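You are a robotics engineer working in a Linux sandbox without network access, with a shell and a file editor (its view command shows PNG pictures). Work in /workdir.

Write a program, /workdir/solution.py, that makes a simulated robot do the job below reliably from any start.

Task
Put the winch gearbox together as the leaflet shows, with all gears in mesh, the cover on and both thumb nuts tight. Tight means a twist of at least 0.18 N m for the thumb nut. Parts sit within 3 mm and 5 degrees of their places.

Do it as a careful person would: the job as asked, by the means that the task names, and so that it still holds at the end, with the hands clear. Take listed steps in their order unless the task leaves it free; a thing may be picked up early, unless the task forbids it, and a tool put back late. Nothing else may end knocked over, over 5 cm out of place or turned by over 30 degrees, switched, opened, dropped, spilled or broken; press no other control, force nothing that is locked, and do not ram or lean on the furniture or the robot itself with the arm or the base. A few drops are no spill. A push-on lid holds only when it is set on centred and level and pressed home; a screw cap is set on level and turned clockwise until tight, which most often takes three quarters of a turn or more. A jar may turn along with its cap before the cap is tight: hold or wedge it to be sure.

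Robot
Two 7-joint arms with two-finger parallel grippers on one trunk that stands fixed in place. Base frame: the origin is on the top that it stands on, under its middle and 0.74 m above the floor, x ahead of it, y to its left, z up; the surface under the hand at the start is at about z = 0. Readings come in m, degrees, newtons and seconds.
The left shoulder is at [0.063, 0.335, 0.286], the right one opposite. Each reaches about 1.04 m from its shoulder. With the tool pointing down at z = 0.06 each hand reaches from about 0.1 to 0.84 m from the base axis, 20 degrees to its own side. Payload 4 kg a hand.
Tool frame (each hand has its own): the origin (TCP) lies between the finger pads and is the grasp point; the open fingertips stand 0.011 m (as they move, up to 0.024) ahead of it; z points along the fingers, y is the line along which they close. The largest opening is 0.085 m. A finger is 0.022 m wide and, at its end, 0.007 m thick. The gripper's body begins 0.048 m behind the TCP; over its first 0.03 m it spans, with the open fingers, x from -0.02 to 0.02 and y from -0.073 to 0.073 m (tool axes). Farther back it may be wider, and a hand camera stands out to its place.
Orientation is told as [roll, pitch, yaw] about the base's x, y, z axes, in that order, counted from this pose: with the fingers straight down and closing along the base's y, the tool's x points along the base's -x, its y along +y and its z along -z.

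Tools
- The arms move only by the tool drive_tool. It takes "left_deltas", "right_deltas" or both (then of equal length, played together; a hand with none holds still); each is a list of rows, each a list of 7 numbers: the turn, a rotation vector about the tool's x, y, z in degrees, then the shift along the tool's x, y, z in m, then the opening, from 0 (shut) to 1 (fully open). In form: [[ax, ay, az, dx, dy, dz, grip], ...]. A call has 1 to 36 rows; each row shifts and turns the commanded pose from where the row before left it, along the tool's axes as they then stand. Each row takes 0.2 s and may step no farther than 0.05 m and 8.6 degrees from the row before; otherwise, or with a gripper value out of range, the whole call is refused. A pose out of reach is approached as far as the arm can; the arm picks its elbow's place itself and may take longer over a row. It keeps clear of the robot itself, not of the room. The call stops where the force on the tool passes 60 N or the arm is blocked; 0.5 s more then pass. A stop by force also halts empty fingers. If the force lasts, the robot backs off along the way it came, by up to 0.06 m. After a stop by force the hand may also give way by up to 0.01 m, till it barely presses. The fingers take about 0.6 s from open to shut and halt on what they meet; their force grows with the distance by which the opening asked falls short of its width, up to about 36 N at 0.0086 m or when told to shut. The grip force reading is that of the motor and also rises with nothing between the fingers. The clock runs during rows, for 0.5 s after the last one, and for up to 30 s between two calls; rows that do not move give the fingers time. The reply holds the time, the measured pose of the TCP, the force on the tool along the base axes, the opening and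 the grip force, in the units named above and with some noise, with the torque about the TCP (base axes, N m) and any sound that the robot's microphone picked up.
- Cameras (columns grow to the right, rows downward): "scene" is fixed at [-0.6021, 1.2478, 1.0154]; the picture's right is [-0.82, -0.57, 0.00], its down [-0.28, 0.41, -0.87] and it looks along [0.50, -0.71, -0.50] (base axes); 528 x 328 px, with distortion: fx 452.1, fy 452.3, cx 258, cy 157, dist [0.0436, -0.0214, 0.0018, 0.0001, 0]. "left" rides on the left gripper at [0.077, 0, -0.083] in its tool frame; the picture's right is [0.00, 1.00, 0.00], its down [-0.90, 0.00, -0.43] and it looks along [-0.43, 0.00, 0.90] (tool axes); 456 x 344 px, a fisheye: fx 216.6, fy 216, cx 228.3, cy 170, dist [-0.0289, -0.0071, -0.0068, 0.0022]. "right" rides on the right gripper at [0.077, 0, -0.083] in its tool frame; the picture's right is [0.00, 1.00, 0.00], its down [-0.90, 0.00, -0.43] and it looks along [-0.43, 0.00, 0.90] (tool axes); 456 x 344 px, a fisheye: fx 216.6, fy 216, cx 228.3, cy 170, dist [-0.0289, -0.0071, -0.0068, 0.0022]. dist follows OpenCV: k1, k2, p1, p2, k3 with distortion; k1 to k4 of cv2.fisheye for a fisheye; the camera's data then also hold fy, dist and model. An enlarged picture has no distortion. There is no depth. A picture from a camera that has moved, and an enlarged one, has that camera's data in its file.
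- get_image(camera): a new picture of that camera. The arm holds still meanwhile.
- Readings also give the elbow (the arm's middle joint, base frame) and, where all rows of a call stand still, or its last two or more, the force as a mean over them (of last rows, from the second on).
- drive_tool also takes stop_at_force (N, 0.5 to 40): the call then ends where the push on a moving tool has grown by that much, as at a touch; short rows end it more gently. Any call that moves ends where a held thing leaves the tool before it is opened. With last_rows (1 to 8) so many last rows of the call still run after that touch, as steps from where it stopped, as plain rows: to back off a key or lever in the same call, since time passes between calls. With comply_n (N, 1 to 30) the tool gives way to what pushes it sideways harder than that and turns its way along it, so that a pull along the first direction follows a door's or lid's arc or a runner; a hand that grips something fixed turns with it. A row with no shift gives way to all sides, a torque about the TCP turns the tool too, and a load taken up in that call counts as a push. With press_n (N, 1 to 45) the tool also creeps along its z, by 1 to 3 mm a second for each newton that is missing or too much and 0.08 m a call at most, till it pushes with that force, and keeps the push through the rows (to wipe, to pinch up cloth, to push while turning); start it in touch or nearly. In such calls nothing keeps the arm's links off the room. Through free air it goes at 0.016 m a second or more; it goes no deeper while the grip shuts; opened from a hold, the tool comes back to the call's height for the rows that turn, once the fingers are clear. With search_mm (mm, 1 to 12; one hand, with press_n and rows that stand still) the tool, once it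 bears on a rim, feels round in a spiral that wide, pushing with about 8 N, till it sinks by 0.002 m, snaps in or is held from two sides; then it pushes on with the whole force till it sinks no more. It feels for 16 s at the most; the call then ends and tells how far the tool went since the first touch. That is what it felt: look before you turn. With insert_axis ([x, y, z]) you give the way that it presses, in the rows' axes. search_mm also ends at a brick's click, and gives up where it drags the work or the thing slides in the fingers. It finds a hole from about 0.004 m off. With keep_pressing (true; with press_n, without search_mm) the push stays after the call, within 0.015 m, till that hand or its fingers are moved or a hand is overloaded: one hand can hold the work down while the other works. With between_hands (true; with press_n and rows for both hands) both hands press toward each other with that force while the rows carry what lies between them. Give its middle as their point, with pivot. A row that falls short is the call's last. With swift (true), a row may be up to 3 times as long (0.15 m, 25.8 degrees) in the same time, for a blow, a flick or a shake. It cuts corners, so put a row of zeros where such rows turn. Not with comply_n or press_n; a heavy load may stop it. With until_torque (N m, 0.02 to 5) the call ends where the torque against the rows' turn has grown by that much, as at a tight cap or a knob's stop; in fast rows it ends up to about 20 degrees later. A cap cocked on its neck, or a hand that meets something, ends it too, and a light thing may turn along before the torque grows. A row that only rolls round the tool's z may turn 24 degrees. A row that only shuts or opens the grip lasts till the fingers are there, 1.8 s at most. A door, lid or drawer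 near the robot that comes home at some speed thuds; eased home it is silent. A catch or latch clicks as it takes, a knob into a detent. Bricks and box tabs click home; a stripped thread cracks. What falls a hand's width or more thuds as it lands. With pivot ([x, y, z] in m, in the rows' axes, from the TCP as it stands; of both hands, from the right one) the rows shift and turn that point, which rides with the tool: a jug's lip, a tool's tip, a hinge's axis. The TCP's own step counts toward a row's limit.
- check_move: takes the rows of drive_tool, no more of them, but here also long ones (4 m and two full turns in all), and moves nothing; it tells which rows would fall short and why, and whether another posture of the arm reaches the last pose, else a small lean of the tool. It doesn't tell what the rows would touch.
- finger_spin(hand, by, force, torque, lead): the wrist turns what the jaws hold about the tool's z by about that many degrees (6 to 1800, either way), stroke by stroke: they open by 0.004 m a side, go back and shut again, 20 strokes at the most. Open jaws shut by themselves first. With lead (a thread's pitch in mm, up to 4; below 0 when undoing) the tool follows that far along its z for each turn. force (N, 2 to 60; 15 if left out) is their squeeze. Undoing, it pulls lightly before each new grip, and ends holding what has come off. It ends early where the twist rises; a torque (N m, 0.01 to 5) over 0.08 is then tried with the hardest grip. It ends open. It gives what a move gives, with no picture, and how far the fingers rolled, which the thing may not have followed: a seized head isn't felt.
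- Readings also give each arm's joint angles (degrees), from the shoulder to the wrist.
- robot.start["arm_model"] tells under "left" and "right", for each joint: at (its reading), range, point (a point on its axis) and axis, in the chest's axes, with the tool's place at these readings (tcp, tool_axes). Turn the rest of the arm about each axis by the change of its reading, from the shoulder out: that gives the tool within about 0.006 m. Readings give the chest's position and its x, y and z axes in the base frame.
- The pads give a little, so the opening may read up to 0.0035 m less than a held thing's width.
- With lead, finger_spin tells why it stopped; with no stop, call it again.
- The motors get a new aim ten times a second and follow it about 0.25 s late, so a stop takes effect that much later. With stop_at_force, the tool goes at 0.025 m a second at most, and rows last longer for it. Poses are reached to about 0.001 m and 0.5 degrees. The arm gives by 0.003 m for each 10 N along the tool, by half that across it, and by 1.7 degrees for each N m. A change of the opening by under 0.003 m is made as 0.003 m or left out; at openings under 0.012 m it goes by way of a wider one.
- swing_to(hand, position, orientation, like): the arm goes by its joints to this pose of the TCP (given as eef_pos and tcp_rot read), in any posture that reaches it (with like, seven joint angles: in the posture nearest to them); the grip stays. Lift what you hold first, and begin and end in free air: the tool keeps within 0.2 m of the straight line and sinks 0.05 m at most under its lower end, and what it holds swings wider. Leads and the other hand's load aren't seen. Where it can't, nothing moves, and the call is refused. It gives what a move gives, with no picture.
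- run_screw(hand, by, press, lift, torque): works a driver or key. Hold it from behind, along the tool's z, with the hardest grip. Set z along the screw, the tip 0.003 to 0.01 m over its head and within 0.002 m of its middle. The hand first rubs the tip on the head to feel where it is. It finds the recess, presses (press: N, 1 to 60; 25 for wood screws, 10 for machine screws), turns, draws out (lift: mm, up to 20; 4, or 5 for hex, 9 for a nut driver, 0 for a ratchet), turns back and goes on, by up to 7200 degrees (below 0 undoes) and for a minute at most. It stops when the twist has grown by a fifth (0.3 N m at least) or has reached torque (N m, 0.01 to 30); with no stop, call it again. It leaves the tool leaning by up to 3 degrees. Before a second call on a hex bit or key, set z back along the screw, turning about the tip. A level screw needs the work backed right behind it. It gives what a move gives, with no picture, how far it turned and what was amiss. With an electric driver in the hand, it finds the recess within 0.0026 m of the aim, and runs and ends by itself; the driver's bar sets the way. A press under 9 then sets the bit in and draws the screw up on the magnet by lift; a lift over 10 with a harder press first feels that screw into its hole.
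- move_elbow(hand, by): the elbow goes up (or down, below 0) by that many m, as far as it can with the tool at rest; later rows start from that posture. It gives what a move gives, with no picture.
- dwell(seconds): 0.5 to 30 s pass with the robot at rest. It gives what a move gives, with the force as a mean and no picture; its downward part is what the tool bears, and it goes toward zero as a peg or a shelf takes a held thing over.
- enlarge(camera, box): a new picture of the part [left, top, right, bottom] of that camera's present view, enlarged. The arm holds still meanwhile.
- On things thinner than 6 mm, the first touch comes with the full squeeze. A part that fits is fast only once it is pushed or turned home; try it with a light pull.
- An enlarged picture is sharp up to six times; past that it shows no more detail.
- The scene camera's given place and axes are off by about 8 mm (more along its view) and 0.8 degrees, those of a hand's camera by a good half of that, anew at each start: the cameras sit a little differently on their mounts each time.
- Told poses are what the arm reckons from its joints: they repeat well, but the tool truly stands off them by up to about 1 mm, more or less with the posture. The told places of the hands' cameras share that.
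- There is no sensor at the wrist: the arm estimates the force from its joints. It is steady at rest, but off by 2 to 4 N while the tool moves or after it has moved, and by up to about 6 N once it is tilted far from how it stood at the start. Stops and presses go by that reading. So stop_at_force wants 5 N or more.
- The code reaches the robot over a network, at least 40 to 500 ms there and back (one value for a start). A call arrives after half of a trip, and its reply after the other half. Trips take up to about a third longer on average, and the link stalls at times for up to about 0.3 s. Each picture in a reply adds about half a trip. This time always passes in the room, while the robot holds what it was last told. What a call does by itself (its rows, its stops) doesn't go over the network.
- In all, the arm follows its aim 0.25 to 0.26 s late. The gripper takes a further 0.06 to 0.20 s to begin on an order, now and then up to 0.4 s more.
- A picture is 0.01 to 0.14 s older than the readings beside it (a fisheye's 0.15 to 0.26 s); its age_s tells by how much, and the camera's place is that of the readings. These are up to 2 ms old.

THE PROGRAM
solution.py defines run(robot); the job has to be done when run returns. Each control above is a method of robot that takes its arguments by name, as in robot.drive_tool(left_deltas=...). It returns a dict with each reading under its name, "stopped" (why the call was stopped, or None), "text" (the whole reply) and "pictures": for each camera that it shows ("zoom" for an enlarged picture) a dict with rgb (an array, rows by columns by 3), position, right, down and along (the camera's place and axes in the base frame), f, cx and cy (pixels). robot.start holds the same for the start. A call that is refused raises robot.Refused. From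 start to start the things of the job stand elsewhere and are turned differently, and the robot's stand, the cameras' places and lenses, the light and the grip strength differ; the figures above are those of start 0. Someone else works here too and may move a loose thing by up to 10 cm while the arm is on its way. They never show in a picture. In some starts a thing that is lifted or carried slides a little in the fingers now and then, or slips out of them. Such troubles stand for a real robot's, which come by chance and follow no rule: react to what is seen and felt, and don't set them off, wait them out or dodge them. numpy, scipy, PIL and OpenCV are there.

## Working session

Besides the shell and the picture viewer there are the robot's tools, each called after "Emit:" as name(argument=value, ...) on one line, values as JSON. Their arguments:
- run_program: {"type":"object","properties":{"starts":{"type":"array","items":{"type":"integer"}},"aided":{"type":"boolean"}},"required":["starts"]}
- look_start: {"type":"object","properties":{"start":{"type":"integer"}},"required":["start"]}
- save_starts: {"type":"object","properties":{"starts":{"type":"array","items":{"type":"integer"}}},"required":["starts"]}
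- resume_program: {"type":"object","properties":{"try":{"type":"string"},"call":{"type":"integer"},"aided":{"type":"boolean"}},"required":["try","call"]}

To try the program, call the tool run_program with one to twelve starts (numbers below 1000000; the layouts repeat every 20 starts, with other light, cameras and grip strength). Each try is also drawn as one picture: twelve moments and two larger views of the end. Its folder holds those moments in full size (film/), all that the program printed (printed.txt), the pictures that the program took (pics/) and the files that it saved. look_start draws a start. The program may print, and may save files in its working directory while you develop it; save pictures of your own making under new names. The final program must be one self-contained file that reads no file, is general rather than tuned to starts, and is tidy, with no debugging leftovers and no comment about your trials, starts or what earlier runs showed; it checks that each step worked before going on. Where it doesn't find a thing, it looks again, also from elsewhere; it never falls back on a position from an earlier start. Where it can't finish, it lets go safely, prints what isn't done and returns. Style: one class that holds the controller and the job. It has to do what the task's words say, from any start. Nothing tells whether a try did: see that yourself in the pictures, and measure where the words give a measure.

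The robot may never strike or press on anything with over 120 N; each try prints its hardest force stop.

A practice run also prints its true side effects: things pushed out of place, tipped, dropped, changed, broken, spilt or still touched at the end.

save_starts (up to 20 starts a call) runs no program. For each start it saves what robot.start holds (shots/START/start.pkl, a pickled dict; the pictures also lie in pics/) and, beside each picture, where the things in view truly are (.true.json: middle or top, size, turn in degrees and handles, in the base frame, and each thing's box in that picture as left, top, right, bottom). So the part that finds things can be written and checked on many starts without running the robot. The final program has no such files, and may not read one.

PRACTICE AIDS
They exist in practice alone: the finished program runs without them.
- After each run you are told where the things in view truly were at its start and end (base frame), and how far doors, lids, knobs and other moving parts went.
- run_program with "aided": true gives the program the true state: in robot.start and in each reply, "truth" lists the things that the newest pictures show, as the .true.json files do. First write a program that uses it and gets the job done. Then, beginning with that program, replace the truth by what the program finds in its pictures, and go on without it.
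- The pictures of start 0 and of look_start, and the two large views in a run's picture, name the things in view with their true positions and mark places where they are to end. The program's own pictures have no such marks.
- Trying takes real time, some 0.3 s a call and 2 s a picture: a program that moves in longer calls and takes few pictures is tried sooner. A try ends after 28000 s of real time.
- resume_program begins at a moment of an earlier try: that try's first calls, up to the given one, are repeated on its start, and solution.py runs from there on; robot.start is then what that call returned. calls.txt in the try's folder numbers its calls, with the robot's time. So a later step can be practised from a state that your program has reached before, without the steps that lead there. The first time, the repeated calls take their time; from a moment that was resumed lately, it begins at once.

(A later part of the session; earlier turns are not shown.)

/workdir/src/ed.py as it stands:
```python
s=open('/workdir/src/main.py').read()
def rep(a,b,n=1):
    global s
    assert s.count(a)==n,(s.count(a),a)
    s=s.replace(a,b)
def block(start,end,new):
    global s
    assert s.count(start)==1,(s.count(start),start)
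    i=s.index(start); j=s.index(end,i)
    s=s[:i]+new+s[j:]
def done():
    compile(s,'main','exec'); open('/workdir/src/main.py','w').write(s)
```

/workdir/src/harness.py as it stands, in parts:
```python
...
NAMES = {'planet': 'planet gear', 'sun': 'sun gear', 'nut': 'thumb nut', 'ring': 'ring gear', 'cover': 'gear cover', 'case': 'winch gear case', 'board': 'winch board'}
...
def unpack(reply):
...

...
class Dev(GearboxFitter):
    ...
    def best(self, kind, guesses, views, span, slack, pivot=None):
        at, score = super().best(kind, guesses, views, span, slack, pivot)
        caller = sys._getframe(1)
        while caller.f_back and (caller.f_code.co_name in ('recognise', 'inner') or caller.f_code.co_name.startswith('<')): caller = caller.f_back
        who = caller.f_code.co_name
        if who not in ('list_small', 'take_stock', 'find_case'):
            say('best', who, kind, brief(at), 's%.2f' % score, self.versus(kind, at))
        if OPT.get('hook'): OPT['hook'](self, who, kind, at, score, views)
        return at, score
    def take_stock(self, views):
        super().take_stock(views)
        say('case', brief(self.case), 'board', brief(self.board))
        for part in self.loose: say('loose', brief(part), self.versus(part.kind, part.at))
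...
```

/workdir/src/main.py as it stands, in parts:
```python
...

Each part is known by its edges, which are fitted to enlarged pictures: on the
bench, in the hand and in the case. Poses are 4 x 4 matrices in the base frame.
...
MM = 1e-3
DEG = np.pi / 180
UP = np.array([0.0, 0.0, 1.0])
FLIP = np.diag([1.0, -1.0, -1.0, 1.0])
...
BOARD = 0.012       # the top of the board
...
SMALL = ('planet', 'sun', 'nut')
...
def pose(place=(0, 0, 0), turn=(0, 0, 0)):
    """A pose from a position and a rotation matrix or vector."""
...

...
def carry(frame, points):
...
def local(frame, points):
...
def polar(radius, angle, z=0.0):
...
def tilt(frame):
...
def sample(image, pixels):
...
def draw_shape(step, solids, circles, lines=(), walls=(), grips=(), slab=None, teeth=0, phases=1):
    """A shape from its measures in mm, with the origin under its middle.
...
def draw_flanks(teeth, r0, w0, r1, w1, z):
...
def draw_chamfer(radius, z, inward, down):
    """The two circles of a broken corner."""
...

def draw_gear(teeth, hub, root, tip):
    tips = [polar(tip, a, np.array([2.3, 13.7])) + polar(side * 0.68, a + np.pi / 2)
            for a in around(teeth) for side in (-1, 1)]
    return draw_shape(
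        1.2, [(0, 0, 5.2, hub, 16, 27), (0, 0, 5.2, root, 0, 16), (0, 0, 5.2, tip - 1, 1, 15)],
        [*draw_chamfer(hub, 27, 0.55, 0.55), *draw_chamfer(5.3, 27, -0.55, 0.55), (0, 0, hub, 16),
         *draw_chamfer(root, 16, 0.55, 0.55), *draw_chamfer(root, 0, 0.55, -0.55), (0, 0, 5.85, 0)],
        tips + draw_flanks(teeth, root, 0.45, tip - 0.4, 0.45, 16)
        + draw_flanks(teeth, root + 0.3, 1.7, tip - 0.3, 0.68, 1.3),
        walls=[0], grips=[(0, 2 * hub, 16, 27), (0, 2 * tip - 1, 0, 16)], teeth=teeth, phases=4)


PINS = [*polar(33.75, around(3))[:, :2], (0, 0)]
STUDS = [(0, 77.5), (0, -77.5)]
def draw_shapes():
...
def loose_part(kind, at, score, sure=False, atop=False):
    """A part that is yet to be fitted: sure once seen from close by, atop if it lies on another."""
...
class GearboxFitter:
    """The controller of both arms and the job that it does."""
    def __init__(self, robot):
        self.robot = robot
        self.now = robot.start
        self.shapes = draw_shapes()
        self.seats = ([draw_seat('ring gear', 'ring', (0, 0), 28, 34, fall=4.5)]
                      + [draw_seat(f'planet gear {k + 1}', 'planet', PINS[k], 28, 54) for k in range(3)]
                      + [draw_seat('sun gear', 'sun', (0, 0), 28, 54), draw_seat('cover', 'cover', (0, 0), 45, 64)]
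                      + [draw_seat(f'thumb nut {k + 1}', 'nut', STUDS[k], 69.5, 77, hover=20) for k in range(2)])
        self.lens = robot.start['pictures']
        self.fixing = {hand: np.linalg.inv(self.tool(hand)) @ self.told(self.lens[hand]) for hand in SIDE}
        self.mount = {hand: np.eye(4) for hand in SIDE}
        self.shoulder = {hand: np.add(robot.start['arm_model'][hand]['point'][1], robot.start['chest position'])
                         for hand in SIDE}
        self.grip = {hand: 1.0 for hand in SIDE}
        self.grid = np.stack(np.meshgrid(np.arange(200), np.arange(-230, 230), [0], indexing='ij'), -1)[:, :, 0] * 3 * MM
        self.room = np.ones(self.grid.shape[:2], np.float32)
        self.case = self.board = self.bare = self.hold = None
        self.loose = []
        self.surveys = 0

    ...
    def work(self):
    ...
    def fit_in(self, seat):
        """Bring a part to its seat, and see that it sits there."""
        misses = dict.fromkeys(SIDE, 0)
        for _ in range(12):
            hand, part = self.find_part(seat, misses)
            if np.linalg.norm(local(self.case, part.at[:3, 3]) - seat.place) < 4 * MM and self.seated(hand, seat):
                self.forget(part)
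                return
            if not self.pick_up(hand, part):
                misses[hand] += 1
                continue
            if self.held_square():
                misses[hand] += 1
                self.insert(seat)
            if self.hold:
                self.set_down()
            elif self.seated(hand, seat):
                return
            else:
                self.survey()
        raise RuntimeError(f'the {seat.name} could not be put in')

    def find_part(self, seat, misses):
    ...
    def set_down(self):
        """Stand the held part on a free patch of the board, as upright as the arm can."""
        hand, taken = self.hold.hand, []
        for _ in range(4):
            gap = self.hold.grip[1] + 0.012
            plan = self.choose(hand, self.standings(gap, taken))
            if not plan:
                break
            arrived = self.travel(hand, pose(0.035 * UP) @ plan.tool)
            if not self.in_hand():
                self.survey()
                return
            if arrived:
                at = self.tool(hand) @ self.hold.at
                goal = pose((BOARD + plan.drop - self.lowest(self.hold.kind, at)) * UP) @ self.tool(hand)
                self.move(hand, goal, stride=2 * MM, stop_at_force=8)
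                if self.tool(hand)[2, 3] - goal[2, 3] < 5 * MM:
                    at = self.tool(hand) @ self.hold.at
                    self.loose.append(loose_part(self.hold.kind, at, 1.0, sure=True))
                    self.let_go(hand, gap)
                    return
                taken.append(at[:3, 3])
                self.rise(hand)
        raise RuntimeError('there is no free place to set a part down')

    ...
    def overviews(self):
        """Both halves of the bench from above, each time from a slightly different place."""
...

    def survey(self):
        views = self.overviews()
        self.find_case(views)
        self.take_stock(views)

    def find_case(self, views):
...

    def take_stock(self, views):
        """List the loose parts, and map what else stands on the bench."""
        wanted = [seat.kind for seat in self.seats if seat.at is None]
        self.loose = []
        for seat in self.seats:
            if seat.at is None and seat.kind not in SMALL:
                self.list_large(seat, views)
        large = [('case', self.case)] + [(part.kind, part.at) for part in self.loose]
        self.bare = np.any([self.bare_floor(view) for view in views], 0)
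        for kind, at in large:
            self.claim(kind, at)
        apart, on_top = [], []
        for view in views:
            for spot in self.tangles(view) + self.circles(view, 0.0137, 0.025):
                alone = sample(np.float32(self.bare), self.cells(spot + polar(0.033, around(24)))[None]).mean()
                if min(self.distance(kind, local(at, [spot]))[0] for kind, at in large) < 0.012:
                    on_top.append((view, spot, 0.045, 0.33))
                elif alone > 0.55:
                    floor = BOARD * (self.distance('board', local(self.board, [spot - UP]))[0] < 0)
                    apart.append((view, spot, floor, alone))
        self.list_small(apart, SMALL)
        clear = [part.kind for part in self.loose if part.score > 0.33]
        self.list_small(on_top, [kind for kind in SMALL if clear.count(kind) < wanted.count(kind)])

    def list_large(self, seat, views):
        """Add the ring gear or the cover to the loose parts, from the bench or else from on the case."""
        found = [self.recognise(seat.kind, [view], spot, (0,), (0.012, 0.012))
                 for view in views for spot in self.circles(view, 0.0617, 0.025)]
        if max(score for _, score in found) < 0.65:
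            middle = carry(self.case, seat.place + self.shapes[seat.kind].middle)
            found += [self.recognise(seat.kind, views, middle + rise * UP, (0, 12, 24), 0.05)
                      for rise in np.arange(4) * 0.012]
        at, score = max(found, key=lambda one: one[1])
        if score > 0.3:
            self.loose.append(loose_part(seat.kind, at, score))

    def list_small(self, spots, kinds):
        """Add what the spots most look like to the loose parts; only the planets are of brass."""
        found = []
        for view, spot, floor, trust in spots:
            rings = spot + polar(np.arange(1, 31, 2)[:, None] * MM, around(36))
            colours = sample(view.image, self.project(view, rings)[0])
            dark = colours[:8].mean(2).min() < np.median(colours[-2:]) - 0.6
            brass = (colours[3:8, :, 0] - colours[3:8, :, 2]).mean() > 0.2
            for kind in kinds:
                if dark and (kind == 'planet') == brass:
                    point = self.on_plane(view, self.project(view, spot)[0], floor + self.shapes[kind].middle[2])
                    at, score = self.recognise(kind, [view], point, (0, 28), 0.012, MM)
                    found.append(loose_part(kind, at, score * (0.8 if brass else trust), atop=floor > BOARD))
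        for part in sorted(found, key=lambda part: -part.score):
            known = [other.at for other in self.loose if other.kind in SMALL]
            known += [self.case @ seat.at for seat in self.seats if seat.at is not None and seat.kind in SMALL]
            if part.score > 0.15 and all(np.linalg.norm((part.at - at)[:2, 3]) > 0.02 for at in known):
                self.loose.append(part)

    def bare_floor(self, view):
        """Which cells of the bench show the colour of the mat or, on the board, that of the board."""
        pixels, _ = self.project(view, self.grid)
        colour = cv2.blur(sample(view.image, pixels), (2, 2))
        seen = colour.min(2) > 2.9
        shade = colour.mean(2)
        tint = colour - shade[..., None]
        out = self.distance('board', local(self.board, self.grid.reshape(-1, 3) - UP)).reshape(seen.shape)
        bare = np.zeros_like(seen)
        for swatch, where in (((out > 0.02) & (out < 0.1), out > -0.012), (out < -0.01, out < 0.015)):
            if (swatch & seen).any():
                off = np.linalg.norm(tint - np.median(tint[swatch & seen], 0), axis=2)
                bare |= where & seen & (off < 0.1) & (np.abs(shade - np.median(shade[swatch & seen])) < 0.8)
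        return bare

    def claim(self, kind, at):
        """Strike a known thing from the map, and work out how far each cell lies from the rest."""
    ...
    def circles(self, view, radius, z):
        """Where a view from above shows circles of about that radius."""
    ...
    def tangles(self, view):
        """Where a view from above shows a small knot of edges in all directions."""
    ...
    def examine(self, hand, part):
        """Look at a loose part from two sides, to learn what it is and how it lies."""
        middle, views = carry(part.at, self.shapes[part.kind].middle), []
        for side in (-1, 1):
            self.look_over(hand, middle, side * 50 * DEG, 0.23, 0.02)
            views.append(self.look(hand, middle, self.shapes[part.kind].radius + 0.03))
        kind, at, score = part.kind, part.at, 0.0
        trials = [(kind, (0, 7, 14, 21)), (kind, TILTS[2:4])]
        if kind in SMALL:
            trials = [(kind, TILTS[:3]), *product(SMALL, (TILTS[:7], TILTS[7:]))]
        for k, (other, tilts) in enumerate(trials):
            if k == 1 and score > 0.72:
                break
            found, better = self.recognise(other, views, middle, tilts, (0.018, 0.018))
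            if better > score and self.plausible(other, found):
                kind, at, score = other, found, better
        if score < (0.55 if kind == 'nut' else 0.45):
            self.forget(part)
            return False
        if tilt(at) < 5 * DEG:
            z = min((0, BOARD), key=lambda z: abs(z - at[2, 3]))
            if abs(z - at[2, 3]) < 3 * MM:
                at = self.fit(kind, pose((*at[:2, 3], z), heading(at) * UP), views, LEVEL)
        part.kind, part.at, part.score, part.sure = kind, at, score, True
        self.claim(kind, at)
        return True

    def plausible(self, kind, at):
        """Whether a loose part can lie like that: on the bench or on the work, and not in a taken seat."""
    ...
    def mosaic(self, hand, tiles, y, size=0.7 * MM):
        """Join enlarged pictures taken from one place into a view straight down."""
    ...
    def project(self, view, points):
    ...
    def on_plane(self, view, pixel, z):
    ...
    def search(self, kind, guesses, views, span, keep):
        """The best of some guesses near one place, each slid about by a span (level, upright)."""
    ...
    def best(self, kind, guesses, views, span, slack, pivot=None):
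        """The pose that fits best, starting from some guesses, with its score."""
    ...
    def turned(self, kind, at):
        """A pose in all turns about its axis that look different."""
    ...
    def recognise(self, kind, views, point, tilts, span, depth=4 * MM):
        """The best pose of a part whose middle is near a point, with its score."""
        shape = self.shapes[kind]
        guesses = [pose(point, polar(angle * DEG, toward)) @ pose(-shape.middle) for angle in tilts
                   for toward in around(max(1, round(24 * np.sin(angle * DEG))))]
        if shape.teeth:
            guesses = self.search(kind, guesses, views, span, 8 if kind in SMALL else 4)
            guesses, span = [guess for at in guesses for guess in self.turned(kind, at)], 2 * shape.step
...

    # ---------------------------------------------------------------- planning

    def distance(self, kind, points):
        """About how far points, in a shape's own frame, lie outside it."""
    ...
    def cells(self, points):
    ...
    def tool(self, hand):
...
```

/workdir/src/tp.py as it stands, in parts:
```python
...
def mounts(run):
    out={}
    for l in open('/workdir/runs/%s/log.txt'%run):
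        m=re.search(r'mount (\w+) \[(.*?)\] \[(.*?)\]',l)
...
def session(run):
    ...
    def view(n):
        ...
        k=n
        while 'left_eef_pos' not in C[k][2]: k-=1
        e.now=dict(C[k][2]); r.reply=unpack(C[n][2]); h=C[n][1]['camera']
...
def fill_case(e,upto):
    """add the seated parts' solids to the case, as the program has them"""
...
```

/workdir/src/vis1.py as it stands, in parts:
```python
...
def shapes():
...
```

```bash
cd /workdir/runs; awk '$1>=112 && $1<=140' 021_start66/log.txt | grep -v "best examine [sn]" | cut -c1-250; echo; tail -12 021_start61/log.txt | cut -c1-260; echo; grep -B3 -A6 "TRAVEL FAILED" 021_start68/log.txt 021_start72/log.txt -h | cut -c1-260
```

```text
 112  189.7  834  > seated left planet gear 2
 112  189.7  834   > inspect left planet gear 2
 113  189.7  835    best check_case case [0.3422 0.0002 0.0120 h-0.2 t0.0] s0.85 TRUE d[0.2, 0.2, -10.0] dyaw 89.8 tilt 0
 114  189.7  837    best inspect planet [0.3252 0.0294 0.0409 h21.4 t0.3] s0.84 TRUE d[0.3, 0.5, 0.4] dyaw -0.6 tilt 0
 114  189.7  837   < inspect [-0.0171 0.0291 0.0289 h21.7 t0.3]
 115  189.7  840   best seated ring [0.3422 0.0005 0.0400 h12.4 t0.0] s0.66 TRUE d[0.2, 0.5, 0.0] dyaw 4.0 tilt 0
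 115  189.7  840   best seated planet [0.3761 0.0003 0.0400 h23.9 t0.0] s0.81 TRUE d[0.1, 0.3, -0.5] dyaw -0.1 tilt 0
 115  189.7  840  < seated True
 115  189.7  840 > fit_in planet gear 3
 115  189.7  840  > examine left planet[0.2920 0.3801 0.0020 h23.9 t23.2] s0.54
 119  198.6  858   best examine planet [0.2910 0.3788 0.0076 h-0.6 t23.0] s0.82 TRUE d[-0.1, 0.1, -0.9] dyaw 0.4 tilt 23
 119  198.6  858  < examine True
 119  198.6  858  > pick_up left planet[0.2910 0.3788 0.0076 h-0.6 t23.0] s0.82
 119  198.6  858   > choose left <9264> planet[0.2910 0.3788 0.0076 h-0.6 t23.0] s0.82
 120  198.6  860   < choose opt c0.0 [0.2909 0.3950 0.0458 az49.4 t23.0]
 122  202.3  867   best pick_up planet [0.2905 0.3777 0.0082 h-0.5 t23.0] s0.50 TRUE d[-0.5, -1.0, -0.4] dyaw 0.5 tilt 23
 123  203.8  871   - drive_ l 14 {'stop_at_force': 8} [0.2916, 0.4117, 0.0844] F [1.5, -0.5, 4.2] gap 0.037 0.1 stopped in row 3 (left hand): the force on the tool changed by as much as was asked; the commanded pose now lies on the row's line, as far
 123  203.8  871   > let_go left 0.0370
 125  207.0  877  < pick_up False
 125  207.0  878  > examine left planet[0.2910 0.3788 0.0076 h-0.6 t23.0] s0.82
 129  215.2  895   best examine planet [0.2910 0.3787 0.0072 h23.5 t23.0] s0.82 TRUE d[-0.1, -0.0, -1.4] dyaw 0.5 tilt 23
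 129  215.2  895  < examine True
 129  215.2  895  > pick_up left planet[0.2910 0.3787 0.0072 h23.5 t23.0] s0.82
 129  215.2  896   > choose left <9324> planet[0.2910 0.3787 0.0072 h23.5 t23.0] s0.82
 130  215.2  898   < choose opt c0.0 [0.2908 0.3949 0.0454 az53.5 t23.0]
 132  218.8  903   best pick_up planet [0.2903 0.3774 0.0080 h23.5 t23.0] s0.46 TRUE d[-0.7, -1.3, -0.6] dyaw 0.5 tilt 23
 133  222.5  909   - drive_ l 14 {'stop_at_force': 8} [0.29, 0.3938, 0.0455] F [1.1, -0.5, 3.0] gap 0.037 0.0  
 134  223.6  912   - drive_ l 1  [0.2902, 0.3941, 0.0456] F [1.2, 0.7, 2.8] gap 0.0221 23.4  
 136  226.8  923   best in_hand planet [0.2902 0.3787 0.1134 h24.0 t23.3] s0.82 TRUE d[-0.9, -0.9, 0.8] dyaw -0.0 tilt 23
 136  226.8  923   hold [ 0.2  0.  39.3] lean [-0.2  0.3] h -29.4
 136  226.8  923  < pick_up True
 136  226.8  923  > insert planet gear 3
 136  226.8  923   > choose left <36>
 137  226.8  924   < choose opt c0.0 [0.3255 -0.0286 0.0793 az-139.4 t0.4]
 137  226.8  924   > come_over planet gear 3 3.6652
 139  234.4  945    best in_hand planet [0.3260 -0.0285 0.0994 h-168.7 t0.4] s0.76 TRUE d[1.0, -0.6, 0.9] dyaw 0.3 tilt 0
 139  234.4  945    hold [ 0.7 -0.5 39.2] lean [-0.3  0.4] h -29.4
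 140  234.4  947    best check_case case [0.3428 -0.0003 0.0120 h-0.2 t0.0] s0.85 TRUE d[0.8, -0.3, -10.0] dyaw 89.8 tilt 0
 140  234.4  947   < come_over True

 495  921.8 5466  < twist_home True
 495  921.8 5466  > let_go right 0.0362
 497  925.4 5474  > inspect right thumb nut 2
 498  925.4 5476   best check_case case [0.3416 -0.1028 0.0120 h-0.2 t0.0] s0.67 TRUE d[-0.4, -1.8, -10.0] dyaw 89.8 tilt 0
 499  925.4 5479   best inspect nut [0.3420 -0.1801 0.0766 h-0.2 t1.4] s0.72 TRUE d[0.8, -2.0, 1.1] dyaw 160.8 tilt 0
 499  925.4 5479  < inspect [0.0007 -0.0773 0.0646 h0.0 t1.4]
 499  925.4 5479 > clear_hands
 500  929.1 5485  - drive_ r 24  [0.3361, -0.319, 0.2218] F [-0.6, 1.5, 1.4] gap 0.0365 0.1 right hand out of reach, approached as far as the arm can: row 11 (row 11: joint 6, 7 at its end (1 is at the shoulder); short by 0.019 m and 8.0 degrees) 
 501  930.0 5487  - drive_ r 14  [0.3351, -0.3213, 0.223] F [1.2, 1.3, 0.4] gap 0.0365 0.1 right hand out of reach, approached as far as the arm can: row 1 (row 1: joint 6, 7 at its end (1 is at the shoulder); short by 0.017 m and 7.0 degrees) 
 501  930.0 5487  TRAVEL FAILED right [0.3300 -0.5300 0.3300 az0.0 t0.0] at [0.3351 -0.3213 0.2230 az91.0 t0.2] [48.0, 75.0, 138.0, 123.0, -46.0, 117.0, -176.0]
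 502  941.5 5509  - swing_ r 0 {'position': [0.33, -0.53, 0.33], 'orientation': [0, 0, 180], 'like': [-13, 4, 25, 98, 0, 78, 38]} [0.3303, -0.5298, 0.3298] F [0.6, 0.6, 0.5] gap 0.0365 0.0  [-8  4 31 99 -2 78 39]
 502  941.5 5509 END real 5510 s cpu 106 s mem 229 MB {'drive_tool': 3680, 'swing_to': 61, 'enlarge': 516, 'check_move': 40, 'finger_spin': 1087}

 401  923.3 5626 > clear_hands
 402  929.1 5635  - drive_ r 28  [0.3332, -0.361, 0.2532] F [-1.6, -0.9, 2.4] gap 0.0363 0.0 right hand out of reach, approached as far as the arm can: row 16 (row 16: joint 6, 7 at its end (1 is at the shoulder); short by 0.016 m and 8.0 degrees) 
 403  930.2 5638  - drive_ r 13  [0.3322, -0.3636, 0.2539] F [-1.4, -0.3, 2.0] gap 0.0363 0.0 right hand out of reach, approached as far as the arm can: row 1 (row 1: joint 6, 7 at its end (1 is at the shoulder); short by 0.014 m and 7.0 degrees) 
 403  930.2 5638  TRAVEL FAILED right [0.3300 -0.5300 0.3300 az0.0 t0.0] at [0.3322 -0.3636 0.2539 az84.7 t0.4] [40.0, 70.0, 139.0, 119.0, -44.0, 117.0, -176.0]
 404  942.0 5664  - swing_ r 0 {'position': [0.33, -0.53, 0.33], 'orientation': [0, 0, 180], 'like': [-13, 4, 25, 98, 0, 78, 38]} [0.3298, -0.5305, 0.3298] F [-1.1, -0.3, 2.9] gap 0.0363 0.0  [-10   4  29  99  -2  78  39]
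 404  942.0 5664 END real 5664 s cpu 59 s mem 213 MB {'drive_tool': 3888, 'enlarge': 546, 'swing_to': 64, 'check_move': 67, 'finger_spin': 1027}
--
 103  170.8  760   < choose opt c0.0 [0.3282 -0.1223 0.0811 az137.0 t10.2]
 103  170.8  760   > come_over planet gear 2 2.2689
 104  172.8  765    - drive_ l 22  [0.2061, -0.1794, 0.1501] F [-1.1, -0.1, 0.6] gap 0.0 28.2 heard: thud | stopped in row 5 (left hand): the held thing left the tool; the commanded pose is now the measured one 
 104  172.8  765    TRAVEL FAILED left [0.3282 -0.1223 0.1411 az137.0 t10.2] at [0.2061 -0.1794 0.1501 az-131.2 t8.0] [52.0, 39.0, -31.0, 88.0, 16.0, 53.0, 46.0]
 104  172.8  765   < come_over False
 104  172.8  765  > seated left planet gear 2
 104  172.8  765   > inspect left planet gear 2
 106  175.8  774    best check_case case [0.3421 -0.1516 0.0120 h-0.7 t0.0] s0.80 TRUE d[0.1, -1.6, -10.0] dyaw 89.3 tilt 0
 107  175.8  777    best inspect planet [0.3266 -0.1257 0.0338 h18.3 t3.1] s0.11 TRUE d[-48.7, 24.5, -6.7] dyaw -9.7 tilt 0
 109  178.8  785    best check_case case [0.3424 -0.1516 0.0120 h-0.5 t0.0] s0.84 TRUE d[0.4, -1.6, -10.0] dyaw 89.5 tilt 0
```

```bash
cd /workdir/src; cp main.py main_v3.py; cat > e4.py <<'EOF'
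from ed import *
block("def draw_gear(", "PINS = ", '''def draw_gear(teeth, hub, root, tip):
    tips = [polar(tip, a, np.array([2.3, 13.7])) + polar(side * 0.68, a + np.pi / 2)
            for a in around(teeth) for side in (-1, 1)]
    return draw_shape(
        1.2, [(0, 0, 5.2, hub, 16, 27), (0, 0, 5.2, root, 0, 16), (0, 0, 5.2, tip - 1, 1, 15)],
        [*draw_chamfer(hub, 27, 0.55, 0.55), *draw_chamfer(5.3, 27, -0.55, 0.55), (0, 0, hub, 16),
         *draw_chamfer(root, 16, 0.55, 0.55), *draw_chamfer(root, 0, 0.55, -0.55),
         *draw_chamfer(5.25, 0, -0.95, -0.9)],
        tips + [line for z in (0, 16) for line in draw_flanks(teeth, root, 0.45, tip - 0.4, 0.45, z)],
        walls=[0], grips=[(0, 2 * hub, 16, 27), (0, 2 * tip - 1, 0, 16)], teeth=teeth, phases=4)


''')
rep("28, 34, fall=4.5)", "28, 34, fall=6)")
rep('''                    break
            self.survey()
        raise RuntimeError(f'no {seat.name} was found')''', '''                    break
            self.survey(seat.kind)
        raise RuntimeError(f'no {seat.name} was found')''')
rep('''                if self.tool(hand)[2, 3] - goal[2, 3] < 5 * MM:
                    at = self.tool(hand) @ self.hold.at
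''', '''                at = self.tool(hand) @ self.hold.at
                if self.tool(hand)[2, 3] - goal[2, 3] < (5 + 10 * len(taken)) * MM:
''')
rep('''    def survey(self):
        views = self.overviews()
        self.find_case(views)
        self.take_stock(views)
''', '''    def survey(self, sought=None):
        views = self.overviews()
        self.find_case(views)
        self.take_stock(views, sought)
''')
block("    def take_stock(self, views):", "    def list_large(", '''    def take_stock(self, views, sought=None):
        """Map the bench and list the loose parts; what is short or sought may have fallen over, or on the work."""
        wanted = [seat.kind for seat in self.seats if seat.at is None]
        self.loose = []
        for seat in self.seats:
            if seat.at is None and seat.kind not in SMALL:
                self.list_large(seat, views)
        large = [('case', self.case)] + [(part.kind, part.at) for part in self.loose]
        self.bare = np.any([self.bare_floor(view) for view in views], 0)
        for kind, at in large:
            self.claim(kind, at)
        apart, on_top, found = [], [], []
        for view in views:
            for spot in self.tangles(view) + self.circles(view, 0.0137, 0.025):
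                alone = sample(np.float32(self.bare), self.cells(spot + polar(0.033, around(24)))[None]).mean()
                if min(self.distance(kind, local(at, [spot]))[0] for kind, at in large) < 0.012:
                    on_top.append((view, spot, 0.045, 0.33))
                elif alone > (0.35 if sought else 0.55):
                    floor = BOARD * (self.distance('board', local(self.board, [spot - UP]))[0] < 0)
                    apart.append((view, spot, floor, alone))
        for spots, tilts in ((apart, (0, 28)), (apart, (72, 116, 180)), (on_top, (0, 28, 72, 116, 180))):
            clear = [part.kind for part in self.distinct(found) if part.score > 0.33]
            kinds = [kind for kind in SMALL if kind == sought or clear.count(kind) < wanted.count(kind)]
            found += self.small_parts(spots, kinds, tilts)
        self.loose += self.distinct(found)

''')
block("    def list_small(", "    def bare_floor(", '''    def small_parts(self, spots, kinds, tilts):
        """The parts that the spots may be; only the planets are of brass."""
        found = []
        for view, spot, floor, trust in spots:
            rings = spot + polar(np.arange(1, 31, 2)[:, None] * MM, around(36))
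            colours = sample(view.image, self.project(view, rings)[0])
            dark = colours[:8].mean(2).min() < np.median(colours[-2:]) - 0.6
            brass = (colours[3:8, :, 0] - colours[3:8, :, 2]).mean() > 0.2
            for kind in kinds:
                if dark and (kind == 'planet') == brass:
                    point = self.on_plane(view, self.project(view, spot)[0], floor + self.shapes[kind].middle[2])
                    at, score = self.recognise(kind, [view], point, tilts, 0.012, MM)
                    found.append(loose_part(kind, at, score * (0.8 if brass else trust), atop=floor > BOARD))
        return found

    def distinct(self, found):
        """The likeliest of the parts that were found at each place, without those in their seats."""
        parts = []
        for part in sorted(found, key=lambda part: -part.score):
            known = [self.case @ seat.at for seat in self.seats if seat.at is not None and seat.kind in SMALL]
            known += [other.at for other in parts]
            if part.score > 0.15 and all(np.linalg.norm((part.at - at)[:2, 3]) > 0.02 for at in known):
                parts.append(part)
        return parts

''')
rep('''            found, better = self.recognise(other, views, middle, tilts, (0.018, 0.018))
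            if better > score and self.plausible(other, found):
                kind, at, score = other, found, better
''', '''            fits = [self.recognise(other, views, middle, tilts, (0.018, 0.018))]
            if other in SMALL and fits[0][1] > 0.25:
                fits += self.both_faces(other, fits[0][0], views)
            for found, better in fits:
                if better > score and self.plausible(other, found):
                    kind, at, score = other, found, better
''')
rep('''    # ---------------------------------------------------------------- planning
''', '''    def both_faces(self, kind, at, views):
        """The best poses near a rough one, with either face of the part's rim up."""
        *_, low, high = self.shapes[kind].grips[-1]
        rim = pose((low + high) / 2 * UP)
        leans = [np.eye(4)] + [pose(turn=turn) for turn in polar(9 * DEG, around(6))]
        faces = ([guess for one in leans for guess in self.turned(kind, at @ rim @ one @ face @ np.linalg.inv(rim))]
                 for face in (np.eye(4), FLIP))
        return [self.best(kind, guesses, views, 2.5 * MM, [4 * MM] * 3 + [10 * DEG] * 3) for guesses in faces]

    # ---------------------------------------------------------------- planning
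''')
done()
EOF
python3 e4.py
sed -i "s/'list_small', 'take_stock'/'small_parts', 'take_stock'/; s/def take_stock(self, views):/def take_stock(self, views, sought=None):/; s/super().take_stock(views)/super().take_stock(views, sought)/; s/in ('recognise', 'inner')/in ('recognise', 'inner', 'both_faces')/" harness.py
cat t6.py; grep -l "tilt [6-9][0-9]\|tilt 1[0-9][0-9]" ../runs/*/log.txt
```

```text
from off import *
M=pickle.load(open('/workdir/data/mounts.pkl','rb'))
ims=[]
for n in map(int,sys.argv[1:]):
    L=load(n); e=fresh(); t=time.time()
    V=[e.mosaic(h,[l['pic'] for l in L if l['tag']=='tile' and l['hand']==h],y) for h,y in(('left',.2),('right',-.32))]
    t1=time.time(); ok=1; t2=time.time()
    T=LAY[n-20]; c=[t for t in T if t['name']=='winch gear case'][0]['centre']
    0 and print(n,'case',ok,np.round((e.case[:2,3]-c[:2])/MM),round(heading(e.case)/DEG),round(max(e.score('case',e.case,[v]) for v in V),2),end=' ')
    e.mount={h:M[n,h] for h in SIDE}; e.case=pose((*c[:2],BOARD)); ok=e.find_board(V); t3=time.time()
    0 and print('board',ok,np.round((e.board[:2,3]-c[:2])/MM+[30,0],1),round(heading(e.board)/DEG,1),round(e.score('board',e.board,V),2),end=' ')
    e.take_stock(V); print(n,'%.1fs'%(time.time()-t3),end='')
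    out=[]; left=[t for t in T if KIND.get(t['name']) in SMALL+('ring','cover')]
    for p in e.loose:
        m=carry(p.at,e.shapes[p.kind].middle); tr=min(T,key=lambda t:np.linalg.norm(m-t['centre'])); d=np.linalg.norm(m-tr['centre'])
        if d<0.02 and tr in left: left.remove(tr); (d>0.007 or p.score<0.5 or KIND[tr['name']]!=p.kind) and out.append('%s%s %.2f %dmm%s'%(p.kind,'' if KIND[tr['name']]==p.kind else '!WRONG',p.score,d/MM,' t%d/%d'%(tilt(p.at)/DEG,tr['tilt']) if tr['tilt'] else ''))
        else: out.append('J%.2f'%p.score+('(%.2f %.2f)'%tuple(m[:2]) if p.score>.33 else ''))
    print('    ',', '.join(out),'MISSED' if left else '',[(t['name'],t['centre'],t['tilt']) for t in left] or '')
    if len(ims)<6:
        ims+=[overlay(e,v,[(p.kind,p.at) for p in e.loose]+[('case',e.case),('board',e.board)],0.42) for v in V]
        ims.append(cv2.cvtColor(np.uint8(np.clip(128+e.room*3000,0,255)*((e.room>0)*.5+.5))[::-1,::-1],cv2.COLOR_GRAY2BGR))
sheet(ims,3)
../runs/019_start58/log.txt
../runs/020_start58/log.txt
../runs/021_start65/log.txt
../runs/021_start78/log.txt
```

```bash
cd /workdir/src; cat > w6.py <<'EOF'
# re-run every survey of given runs offline, and the examines that follow; report against truth
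from tp import *
def surveys(C):
    out=[]; run=[]
    for n,c in enumerate(C):
        if c[0]=='enlarge': run.append(n)
        else:
            if len(run)==8: out.append(run)
            run=[]
    return [(a,b) for a,b in zip(out,out[1:]) if C[a[0]][1]['camera']=='left' and C[b[0]][1]['camera']=='right' and b[0]-a[-1]<8]
def views_of(e,C,pair):
    V=[]; T=[]
    for part in pair:
        h=C[part[0]][1]['camera']; k=part[0]
        while 'left_eef_pos' not in C[k][2]: k-=1
        R=[unpack(C[n][2]) for n in part]; T+=sum([r.get('truth',[]) for r in R],[])
        V.append(e.mosaic(h,[r['pictures']['zoom'] for r in R],C[k][2][h+'_eef_pos'][1]))
    U=[]
    for t in T:
        if not any(t['name']==u['name'] and np.linalg.norm(np.subtract(t['centre'],u['centre']))<0.004 for u in U): U.append(t)
    return V,U
KIND={v:k for k,v in NAMES.items()}
sought=sys.argv[1]=='1'
for run in sys.argv[2:]:
    e,C,view=session(run); log=open('/workdir/runs/%s/log.txt'%run).read().split('\n')
    for pair in surveys(C):
        n=pair[1][-1]; V,T=views_of(e,C,pair); e.robot.truth=T
        fits=[l for l in log if '> fit_in' in l and int(l.split()[0])<=n]; k=max(len(fits)-1,0)
        case=[t for t in T if t['name']=='winch gear case'][0]; e.shapes=draw_shapes(); fill_case(e,min(k,6))
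        m=re.search(r'case \[(\S+) (\S+) \S+ h(\S+) .*board \[(\S+) (\S+) \S+ h(\S+)',[l for l in log if ' board [' in l and int(l.split()[0])>=n][0]); g=list(map(float,m.groups()))
        e.case=pose((g[0],g[1],BOARD),UP*g[2]*DEG); e.board=pose((g[3],g[4],0),UP*g[5]*DEG)
        for i,s in enumerate(e.seats): s.at=pose(s.place) if i<k else None
        t=time.time(); GearboxFitter.take_stock(e,V,e.seats[k].kind if sought else None); dt=time.time()-t
        left=[t for t in T if KIND.get(t['name']) in SMALL and not any(np.linalg.norm(carry(e.case,s.place)[:2]-t['centre'][:2])<0.004 for s in e.seats[:k])]
        out=[]
        for p in e.loose:
            if p.kind not in SMALL: continue
            m=carry(p.at,e.shapes[p.kind].middle); near=[t for t in left if np.linalg.norm((m-t['centre'])[:2])<0.02]
            if near: tr=near[0]; left.remove(tr); out.append('%s%s%s %.2f%s'%('^'*int(p.atop),p.kind,'' if KIND[tr['name']]==p.kind else '!WRONG',p.score,' t%d/%d'%(tilt(p.at)/DEG,tr['tilt']) if tr['tilt'] else ''))
            else: out.append('%sJ%s%.2f'%('^'*int(p.atop),p.kind[0],p.score))
        print(run,n,e.seats[k].name,'%.0fs'%dt,', '.join(out),'MISSED' if left else '',[(t['name'],t['centre'],t['tilt']) for t in left] or '',flush=True)
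EOF
nproc; (python3 w6.py 0 021_start65 021_start78 > /workdir/tmp/o1.txt 2>&1 &  python3 w6.py 1 021_start65 021_start78 > /workdir/tmp/o2.txt 2>&1 & python3 w6.py 0 019_start58 020_start58 021_start69 > /workdir/tmp/o3.txt 2>&1 & wait); for i in 1 2 3; do echo "-- $i"; cut -c1-330 /workdir/tmp/o$i.txt; done
```

```text
2
-- 1
Traceback (most recent call last):
  File "/workdir/src/w6.py", line 29, in <module>
    case=[t for t in T if t['name']=='winch gear case'][0]; e.shapes=draw_shapes(); fill_case(e,min(k,6))
         ~~~~~~~~~~~~~~~~~~~~~~~~~~~~~~~~~~~~~~~~~~~~~~^^^
IndexError: list index out of range
-- 2
Traceback (most recent call last):
  File "/workdir/src/w6.py", line 29, in <module>
    case=[t for t in T if t['name']=='winch gear case'][0]; e.shapes=draw_shapes(); fill_case(e,min(k,6))
         ~~~~~~~~~~~~~~~~~~~~~~~~~~~~~~~~~~~~~~~~~~~~~~^^^
IndexError: list index out of range
-- 3
Traceback (most recent call last):
  File "/workdir/src/w6.py", line 30, in <module>
    m=re.search(r'case \[(\S+) (\S+) \S+ h(\S+) .*board \[(\S+) (\S+) \S+ h(\S+)',[l for l in log if ' board [' in l and int(l.split()[0])>=n][0]); g=list(map(float,m.groups()))
                                                                                                                                                                     ^^^^^^^^
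AttributeError: 'NoneType' object has no attribute 'groups'
```

```bash
cd /workdir/src; sed -i "s/case=\[t for t in T if t\['name'\]=='winch gear case'\]\[0\]; //; s/if ' board \[' in l and/if '] board [' in l and/" w6.py; (python3 w6.py 0 021_start65 021_start78 019_start58 020_start58 021_start69 > /workdir/tmp/o1.txt 2>&1 &  python3 w6.py 1 021_start65 021_start78 > /workdir/tmp/o2.txt 2>&1 &  wait); for i in 1 2; do echo "-- $i"; cut -c1-330 /workdir/tmp/o$i.txt; done
```

```text
-- 1
021_start65 25 ring gear 9s nut 0.82, nut 0.80, planet 0.56, planet 0.56, sun 0.56, Jn0.51, planet 0.50, Jn0.30, Jn0.27, Jn0.20, Jn0.18, Jn0.16  
021_start65 95 planet gear 1 9s nut 0.85, nut 0.81, planet 0.58, planet 0.58, planet 0.53, sun 0.53, Jn0.53, Jn0.28, Jn0.25, Jn0.25, Jn0.24, Jn0.19, Jn0.19  
021_start65 150 planet gear 2 11s nut 0.82, nut 0.80, sun 0.61, planet 0.56, planet 0.32 t72/116, Jp0.31, Jn0.26, Jn0.26, Jn0.24, Jn0.24, Jn0.24, ^Jp0.24, ^Jp0.23, ^Jp0.22, ^Jp0.18, Jn0.17, Js0.15  
021_start65 205 planet gear 2 10s nut 0.80, nut 0.79, sun 0.60, planet 0.51, Jn0.48, planet 0.39 t115/116, Jp0.33, Jn0.29, Jn0.26, Jn0.23, Jn0.21, Jn0.20, Jp0.18, Jn0.16  
021_start65 262 planet gear 3 10s nut 0.83, nut 0.81, Jn0.53, sun 0.50, planet 0.41 t116/116, Jp0.33, Jn0.30, Jn0.27, Jn0.25, Jn0.24, Jn0.22, Js0.18, Jp0.17  
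021_start65 300 planet gear 3 9s nut 0.80, nut 0.78, sun 0.55, Jn0.45, planet 0.39 t115/116, Jp0.28, Jn0.27, Jn0.26, Jp0.25, Jn0.23, Jn0.22, Jp0.21, Jn0.16  
021_start78 25 ring gear 8s nut 0.86, nut 0.85 t3/180, sun 0.59, planet 0.50 t23/26, planet 0.48 t25/27, planet 0.47 t19/17, Jn0.27, Jn0.25, Js0.19, Jp0.18  
021_start78 94 planet gear 1 8s nut 0.83, nut 0.77 t6/180, sun 0.61, planet 0.49, planet 0.48 t27/27, planet 0.47 t19/17, Jn0.26, Jn0.25, Js0.20, Jn0.19  
021_start78 125 planet gear 1 8s nut 0.82, nut 0.76 t7/180, sun 0.59, planet 0.50, planet 0.50 t19/17, planet 0.48 t26/27, Jn0.30, Jn0.25, Jn0.19  
021_start78 455 thumb nut 2 2s nut 0.89, Jn0.52, Jn0.50, Jn0.30, Jn0.27, Jn0.24, Jn0.19  
019_start58 24 ring gear 11s nut 0.86, nut 0.79 t32/180, planet 0.54 t26/27, sun 0.53, planet 0.51 t18/17, planet 0.50 t25/26, Jn0.36, Jn0.28, Jn0.28, Jn0.27, Jn0.21, Js0.20, Jn0.19, Js0.17, Jn0.17  
019_start58 79 ring gear 10s nut 0.88, nut 0.78 t2/180, planet 0.56 t25/26, sun 0.54, planet 0.53 t27/27, planet 0.51 t18/17, Jn0.37, Jn0.29, Jn0.29, Jn0.26, Jn0.25, Js0.22, Jn0.20, Jn0.20, Jn0.19  
020_start58 24 ring gear 9s nut 0.86, nut 0.83 t35/180, sun 0.55, planet 0.54 t26/27, planet 0.53 t17/17, planet 0.52 t25/26, Jn0.38, Jn0.33, Jn0.29, Jn0.29, Jn0.27, Jn0.25, Jn0.21, Jn0.18, Js0.17, Jn0.17  
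021_start69 24 ring gear 14s nut 0.78, nut 0.72, sun 0.64, planet 0.58, planet 0.51 t20/20, nut!WRONG 0.47 t25/28, Jp0.31, Jn0.27, Jn0.26, Jp0.26, ^Jp0.24, ^Jp0.20, Jn0.18  
021_start69 144 planet gear 3 5s nut 0.79, nut 0.74, sun 0.64, planet 0.45 t26/28, Jn0.27, Js0.26, Jn0.19, Jn0.17, Js0.16  
021_start69 197 sun gear 6s nut 0.78, nut 0.76, sun 0.65, Jn0.42, Jn0.28, Jn0.24, Jn0.23, Jn0.20, Jn0.18, Jn0.18  
021_start69 229 sun gear 6s nut 0.78, nut 0.78, sun 0.67, Jn0.29, Jn0.25, Jn0.20, Jn0.18, Jn0.18, Jn0.17  
021_start69 260 sun gear 4s nut 0.77, nut 0.75, sun 0.67, Jn0.27, Jn0.27, Jn0.20, Jn0.18  
021_start69 291 sun gear 5s nut 0.77, nut 0.74, sun 0.66, Jn0.27, Jn0.26, Jn0.25, Jn0.21, Jn0.20, Jn0.19, Jn0.17  
-- 2
021_start65 25 ring gear 9s nut 0.82, nut 0.80, planet 0.56, planet 0.56, sun 0.56, Jn0.51, planet 0.50, Jn0.30, Jn0.27, Jn0.20, Jn0.18, Jn0.16  
021_start65 95 planet gear 1 13s nut 0.85, nut 0.81, planet 0.58, planet 0.58, planet 0.53, sun 0.53, Jn0.53, Jp0.28, Jn0.28, Jn0.25, Jn0.25, Jn0.24, ^Jp0.23, ^Jp0.23, Jp0.22, Jn0.19, Jn0.19  
021_start65 150 planet gear 2 13s nut 0.82, nut 0.80, sun 0.61, planet 0.56, planet 0.32 t72/116, Jp0.31, Jn0.26, Jn0.26, Jn0.24, Jn0.24, Jn0.24, ^Jp0.24, ^Jp0.23, ^Jp0.22, ^Jp0.18, Jn0.17, Js0.15  
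021_start65 205 planet gear 2 14s nut 0.80, nut 0.79, sun 0.60, planet 0.51, Jn0.48, planet 0.39 t115/116, Jp0.33, Jn0.29, Jn0.26, ^Jp0.25, Jn0.23, Jn0.21, ^Jp0.21, Jn0.20, Jp0.18, Jn0.16  
021_start65 262 planet gear 3 17s nut 0.83, nut 0.81, Jn0.53, sun 0.50, planet 0.41 t116/116, Jp0.33, Jn0.30, Jn0.27, ^Jp0.26, ^Jp0.25, Jn0.25, Jp0.25, Jn0.24, Jn0.22, ^Jp0.19, Jn0.19, ^Jp0.18, Js0.18  
021_start65 300 planet gear 3 17s nut 0.80, nut 0.78, sun 0.55, Jn0.45, planet 0.39 t115/116, ^Jp0.29, Jp0.28, Jn0.27, Jn0.26, Jp0.25, ^Jp0.25, Jn0.23, ^Jp0.23, Jn0.22, ^Jp0.21, Jp0.21, Jn0.16  
021_start78 25 ring gear 9s nut 0.86, nut 0.85 t3/180, sun 0.59, planet 0.50 t23/26, planet 0.48 t25/27, planet 0.47 t19/17, Jn0.27, Jn0.25, Js0.19, Jp0.18, Jn0.15  
021_start78 94 planet gear 1 14s nut 0.83, nut 0.77 t6/180, sun 0.61, planet 0.49, planet 0.48 t26/27, planet 0.47 t19/17, Jn0.26, Jp0.26, Jn0.25, ^Jp0.24, ^Jp0.23, Js0.20, Jn0.19  
021_start78 125 planet gear 1 15s nut 0.82, nut 0.76 t7/180, sun 0.59, planet 0.50, planet 0.50 t19/17, planet 0.48 t26/27, Jp0.39, Jn0.30, Jn0.25, ^Jp0.25, Jp0.23, ^Jp0.22, Jn0.19  
021_start78 455 thumb nut 2 7s Jn0.92, nut 0.89, Jn0.85, Jn0.50, Jn0.42, Jn0.41, Jn0.35, Jn0.24, Jn0.24, ^Jn0.17, Jn0.17, ^Jn0.16, ^Jn0.15  
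```

```bash
cd /workdir/src; cat > w7.py <<'EOF'
# re-run every examine of given runs offline; report against truth
from tp import *
KIND={v:k for k,v in NAMES.items()}
for run in sys.argv[1:]:
    e,C,view=session(run); log=open('/workdir/runs/%s/log.txt'%run).read().split('\n'); out=[]
    for i,l in enumerate(log):
        m=re.search(r'> examine (\w+) (\w+)\[(\S+) (\S+) (\S+) (h|az)(\S+) t(\S+)\] s(\S+)',l)
        if not m or m[2] not in SMALL: continue
        n0=int(l.split()[0]); end=next(x for x in log[i:] if '< examine' in x); n1=int(end.split()[0])
        ns=[n for n in range(n0+1,n1+1) if C[n][0]=='enlarge']
        k=max(len([x for x in log[:i] if '> fit_in' in x])-1,0)
        g=list(map(float,re.search(r'case \[(\S+) (\S+) \S+ h(\S+) .*board \[(\S+) (\S+) \S+ h(\S+)',[x for x in log[:i] if '] board [' in x][-1]).groups()))
        e.case=pose((g[0],g[1],BOARD),UP*g[2]*DEG); e.board=pose((g[3],g[4],0),UP*g[5]*DEG)
        for j,s in enumerate(e.seats): s.at=pose(s.place) if j<k else None
        V=[view(n) for n in ns]; T=[t for v in V for t in v.truth if KIND.get(t['name']) in SMALL]; it=iter(V)
        e2=Dev.__new__(Dev); e2.__dict__.update(e.__dict__); e2.look_over=lambda *a:None; e2.look=lambda *a:next(it); e2.claim=lambda *a:None
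        at=pose(list(map(float,m.group(3,4,5))))
        if m[6]=='az': at=at@FLIP
        part=loose_part(m[2],at,float(m[9])); t=time.time()
        ok=GearboxFitter.examine(e2,m[1],part); dt=time.time()-t
        c=carry(part.at,e.shapes[part.kind].middle); near=[t for t in T if np.linalg.norm((c-t['centre'])[:2])<0.02]
        if ok and near:
            tr=near[0]; d=np.linalg.norm(c-tr['centre'])/MM; bad=KIND[tr['name']]!=part.kind or d>3.5 or abs(tilt(part.at)/DEG-tr['tilt'])>5
            out.append('%s%.2f'%(part.kind[0],part.score)+(' t%d/%d'%(tilt(part.at)/DEG,tr['tilt']) if tr['tilt']>40 else '')+(' BAD(%d %s d%.0f t%d/%d)'%(n0,tr['name'],d,tilt(part.at)/DEG,tr['tilt']) if bad else ''))
        elif ok: out.append('JUNK-ACCEPTED(%d %s %.2f)'%(n0,part.kind,part.score))
        else: out.append('x' if not near else 'REJECTED(%d %s t%d)'%(n0,near[0]['name'],near[0]['tilt']))
    print(run,', '.join(out),flush=True)
EOF
(timeout 560 python3 w7.py 021_start65 021_start59 021_start61 021_start64 021_start66 021_start67 > /workdir/tmp/o1.txt 2>&1 & timeout 560 python3 w7.py 021_start78 020_start58 021_start68 021_start69 021_start72 021_start73 021_start74 > /workdir/tmp/o2.txt 2>&1 & wait); cut -c1-400 /workdir/tmp/o1.txt /workdir/tmp/o2.txt
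```

```text
021_start65 p0.79, p0.76, p0.73, x, x, x, p0.83, x, x, x, p0.81, x, x, x, p0.63 t116/116, x, x, x, p0.63 BAD(313 planet gear d11 t179/0), x, p0.65 t116/116
021_start59 p0.82, p0.81, p0.78, s0.78, n0.78, n0.81, n0.72, n0.82
021_start61 p0.80, p0.77, p0.83, p0.82, p0.82, s0.75, n0.87, n0.82, n0.77, n0.83
021_start64 p0.80, p0.82, p0.74, s0.79, s0.77, n0.72, n0.85, n0.81
021_start66 p0.83, p0.84, p0.82, p0.81, s0.71, n0.85, n0.88, n0.82
021_start67 p0.84, p0.84, p0.79, p0.79, s0.73, n0.81, n0.67, n0.78
021_start78 p0.78, p0.81, p0.78, p0.83, p0.81, p0.82, p0.80, s0.81, s0.77, n0.87, n0.86, n0.68 t178/180, n0.87
020_start58 
021_start68 p0.81, p0.81, p0.78, s0.76, n0.78, n0.76, n0.84, n0.85
021_start69 x, x, p0.80, p0.77, p0.83, s0.76, s0.77, s0.73, s0.77, s0.71, n0.77, n0.79, n0.80, n0.75
021_start72 p0.83, p0.79, p0.83, p0.81, p0.83, s0.73, n0.82, n0.76, n0.78
021_start73 p0.83, p0.81, p0.76, s0.73, n0.83, n0.73, n0.79
021_start74 p0.73, p0.84, p0.82, s0.62, s0.67, n0.72, n0.79, n0.70
```

```bash
cd /workdir/runs; awk '/> fit_in thumb nut 1/{f=1} f' 020_start58/log.txt | grep -E "> (survey|set_down|fit_in|pick_up|insert|examine)|< (pick_up|seated|choose)|hold|TRAVEL|thud|END|TIME" | cut -c1-170 | head -60
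```

```text
(no output)
```

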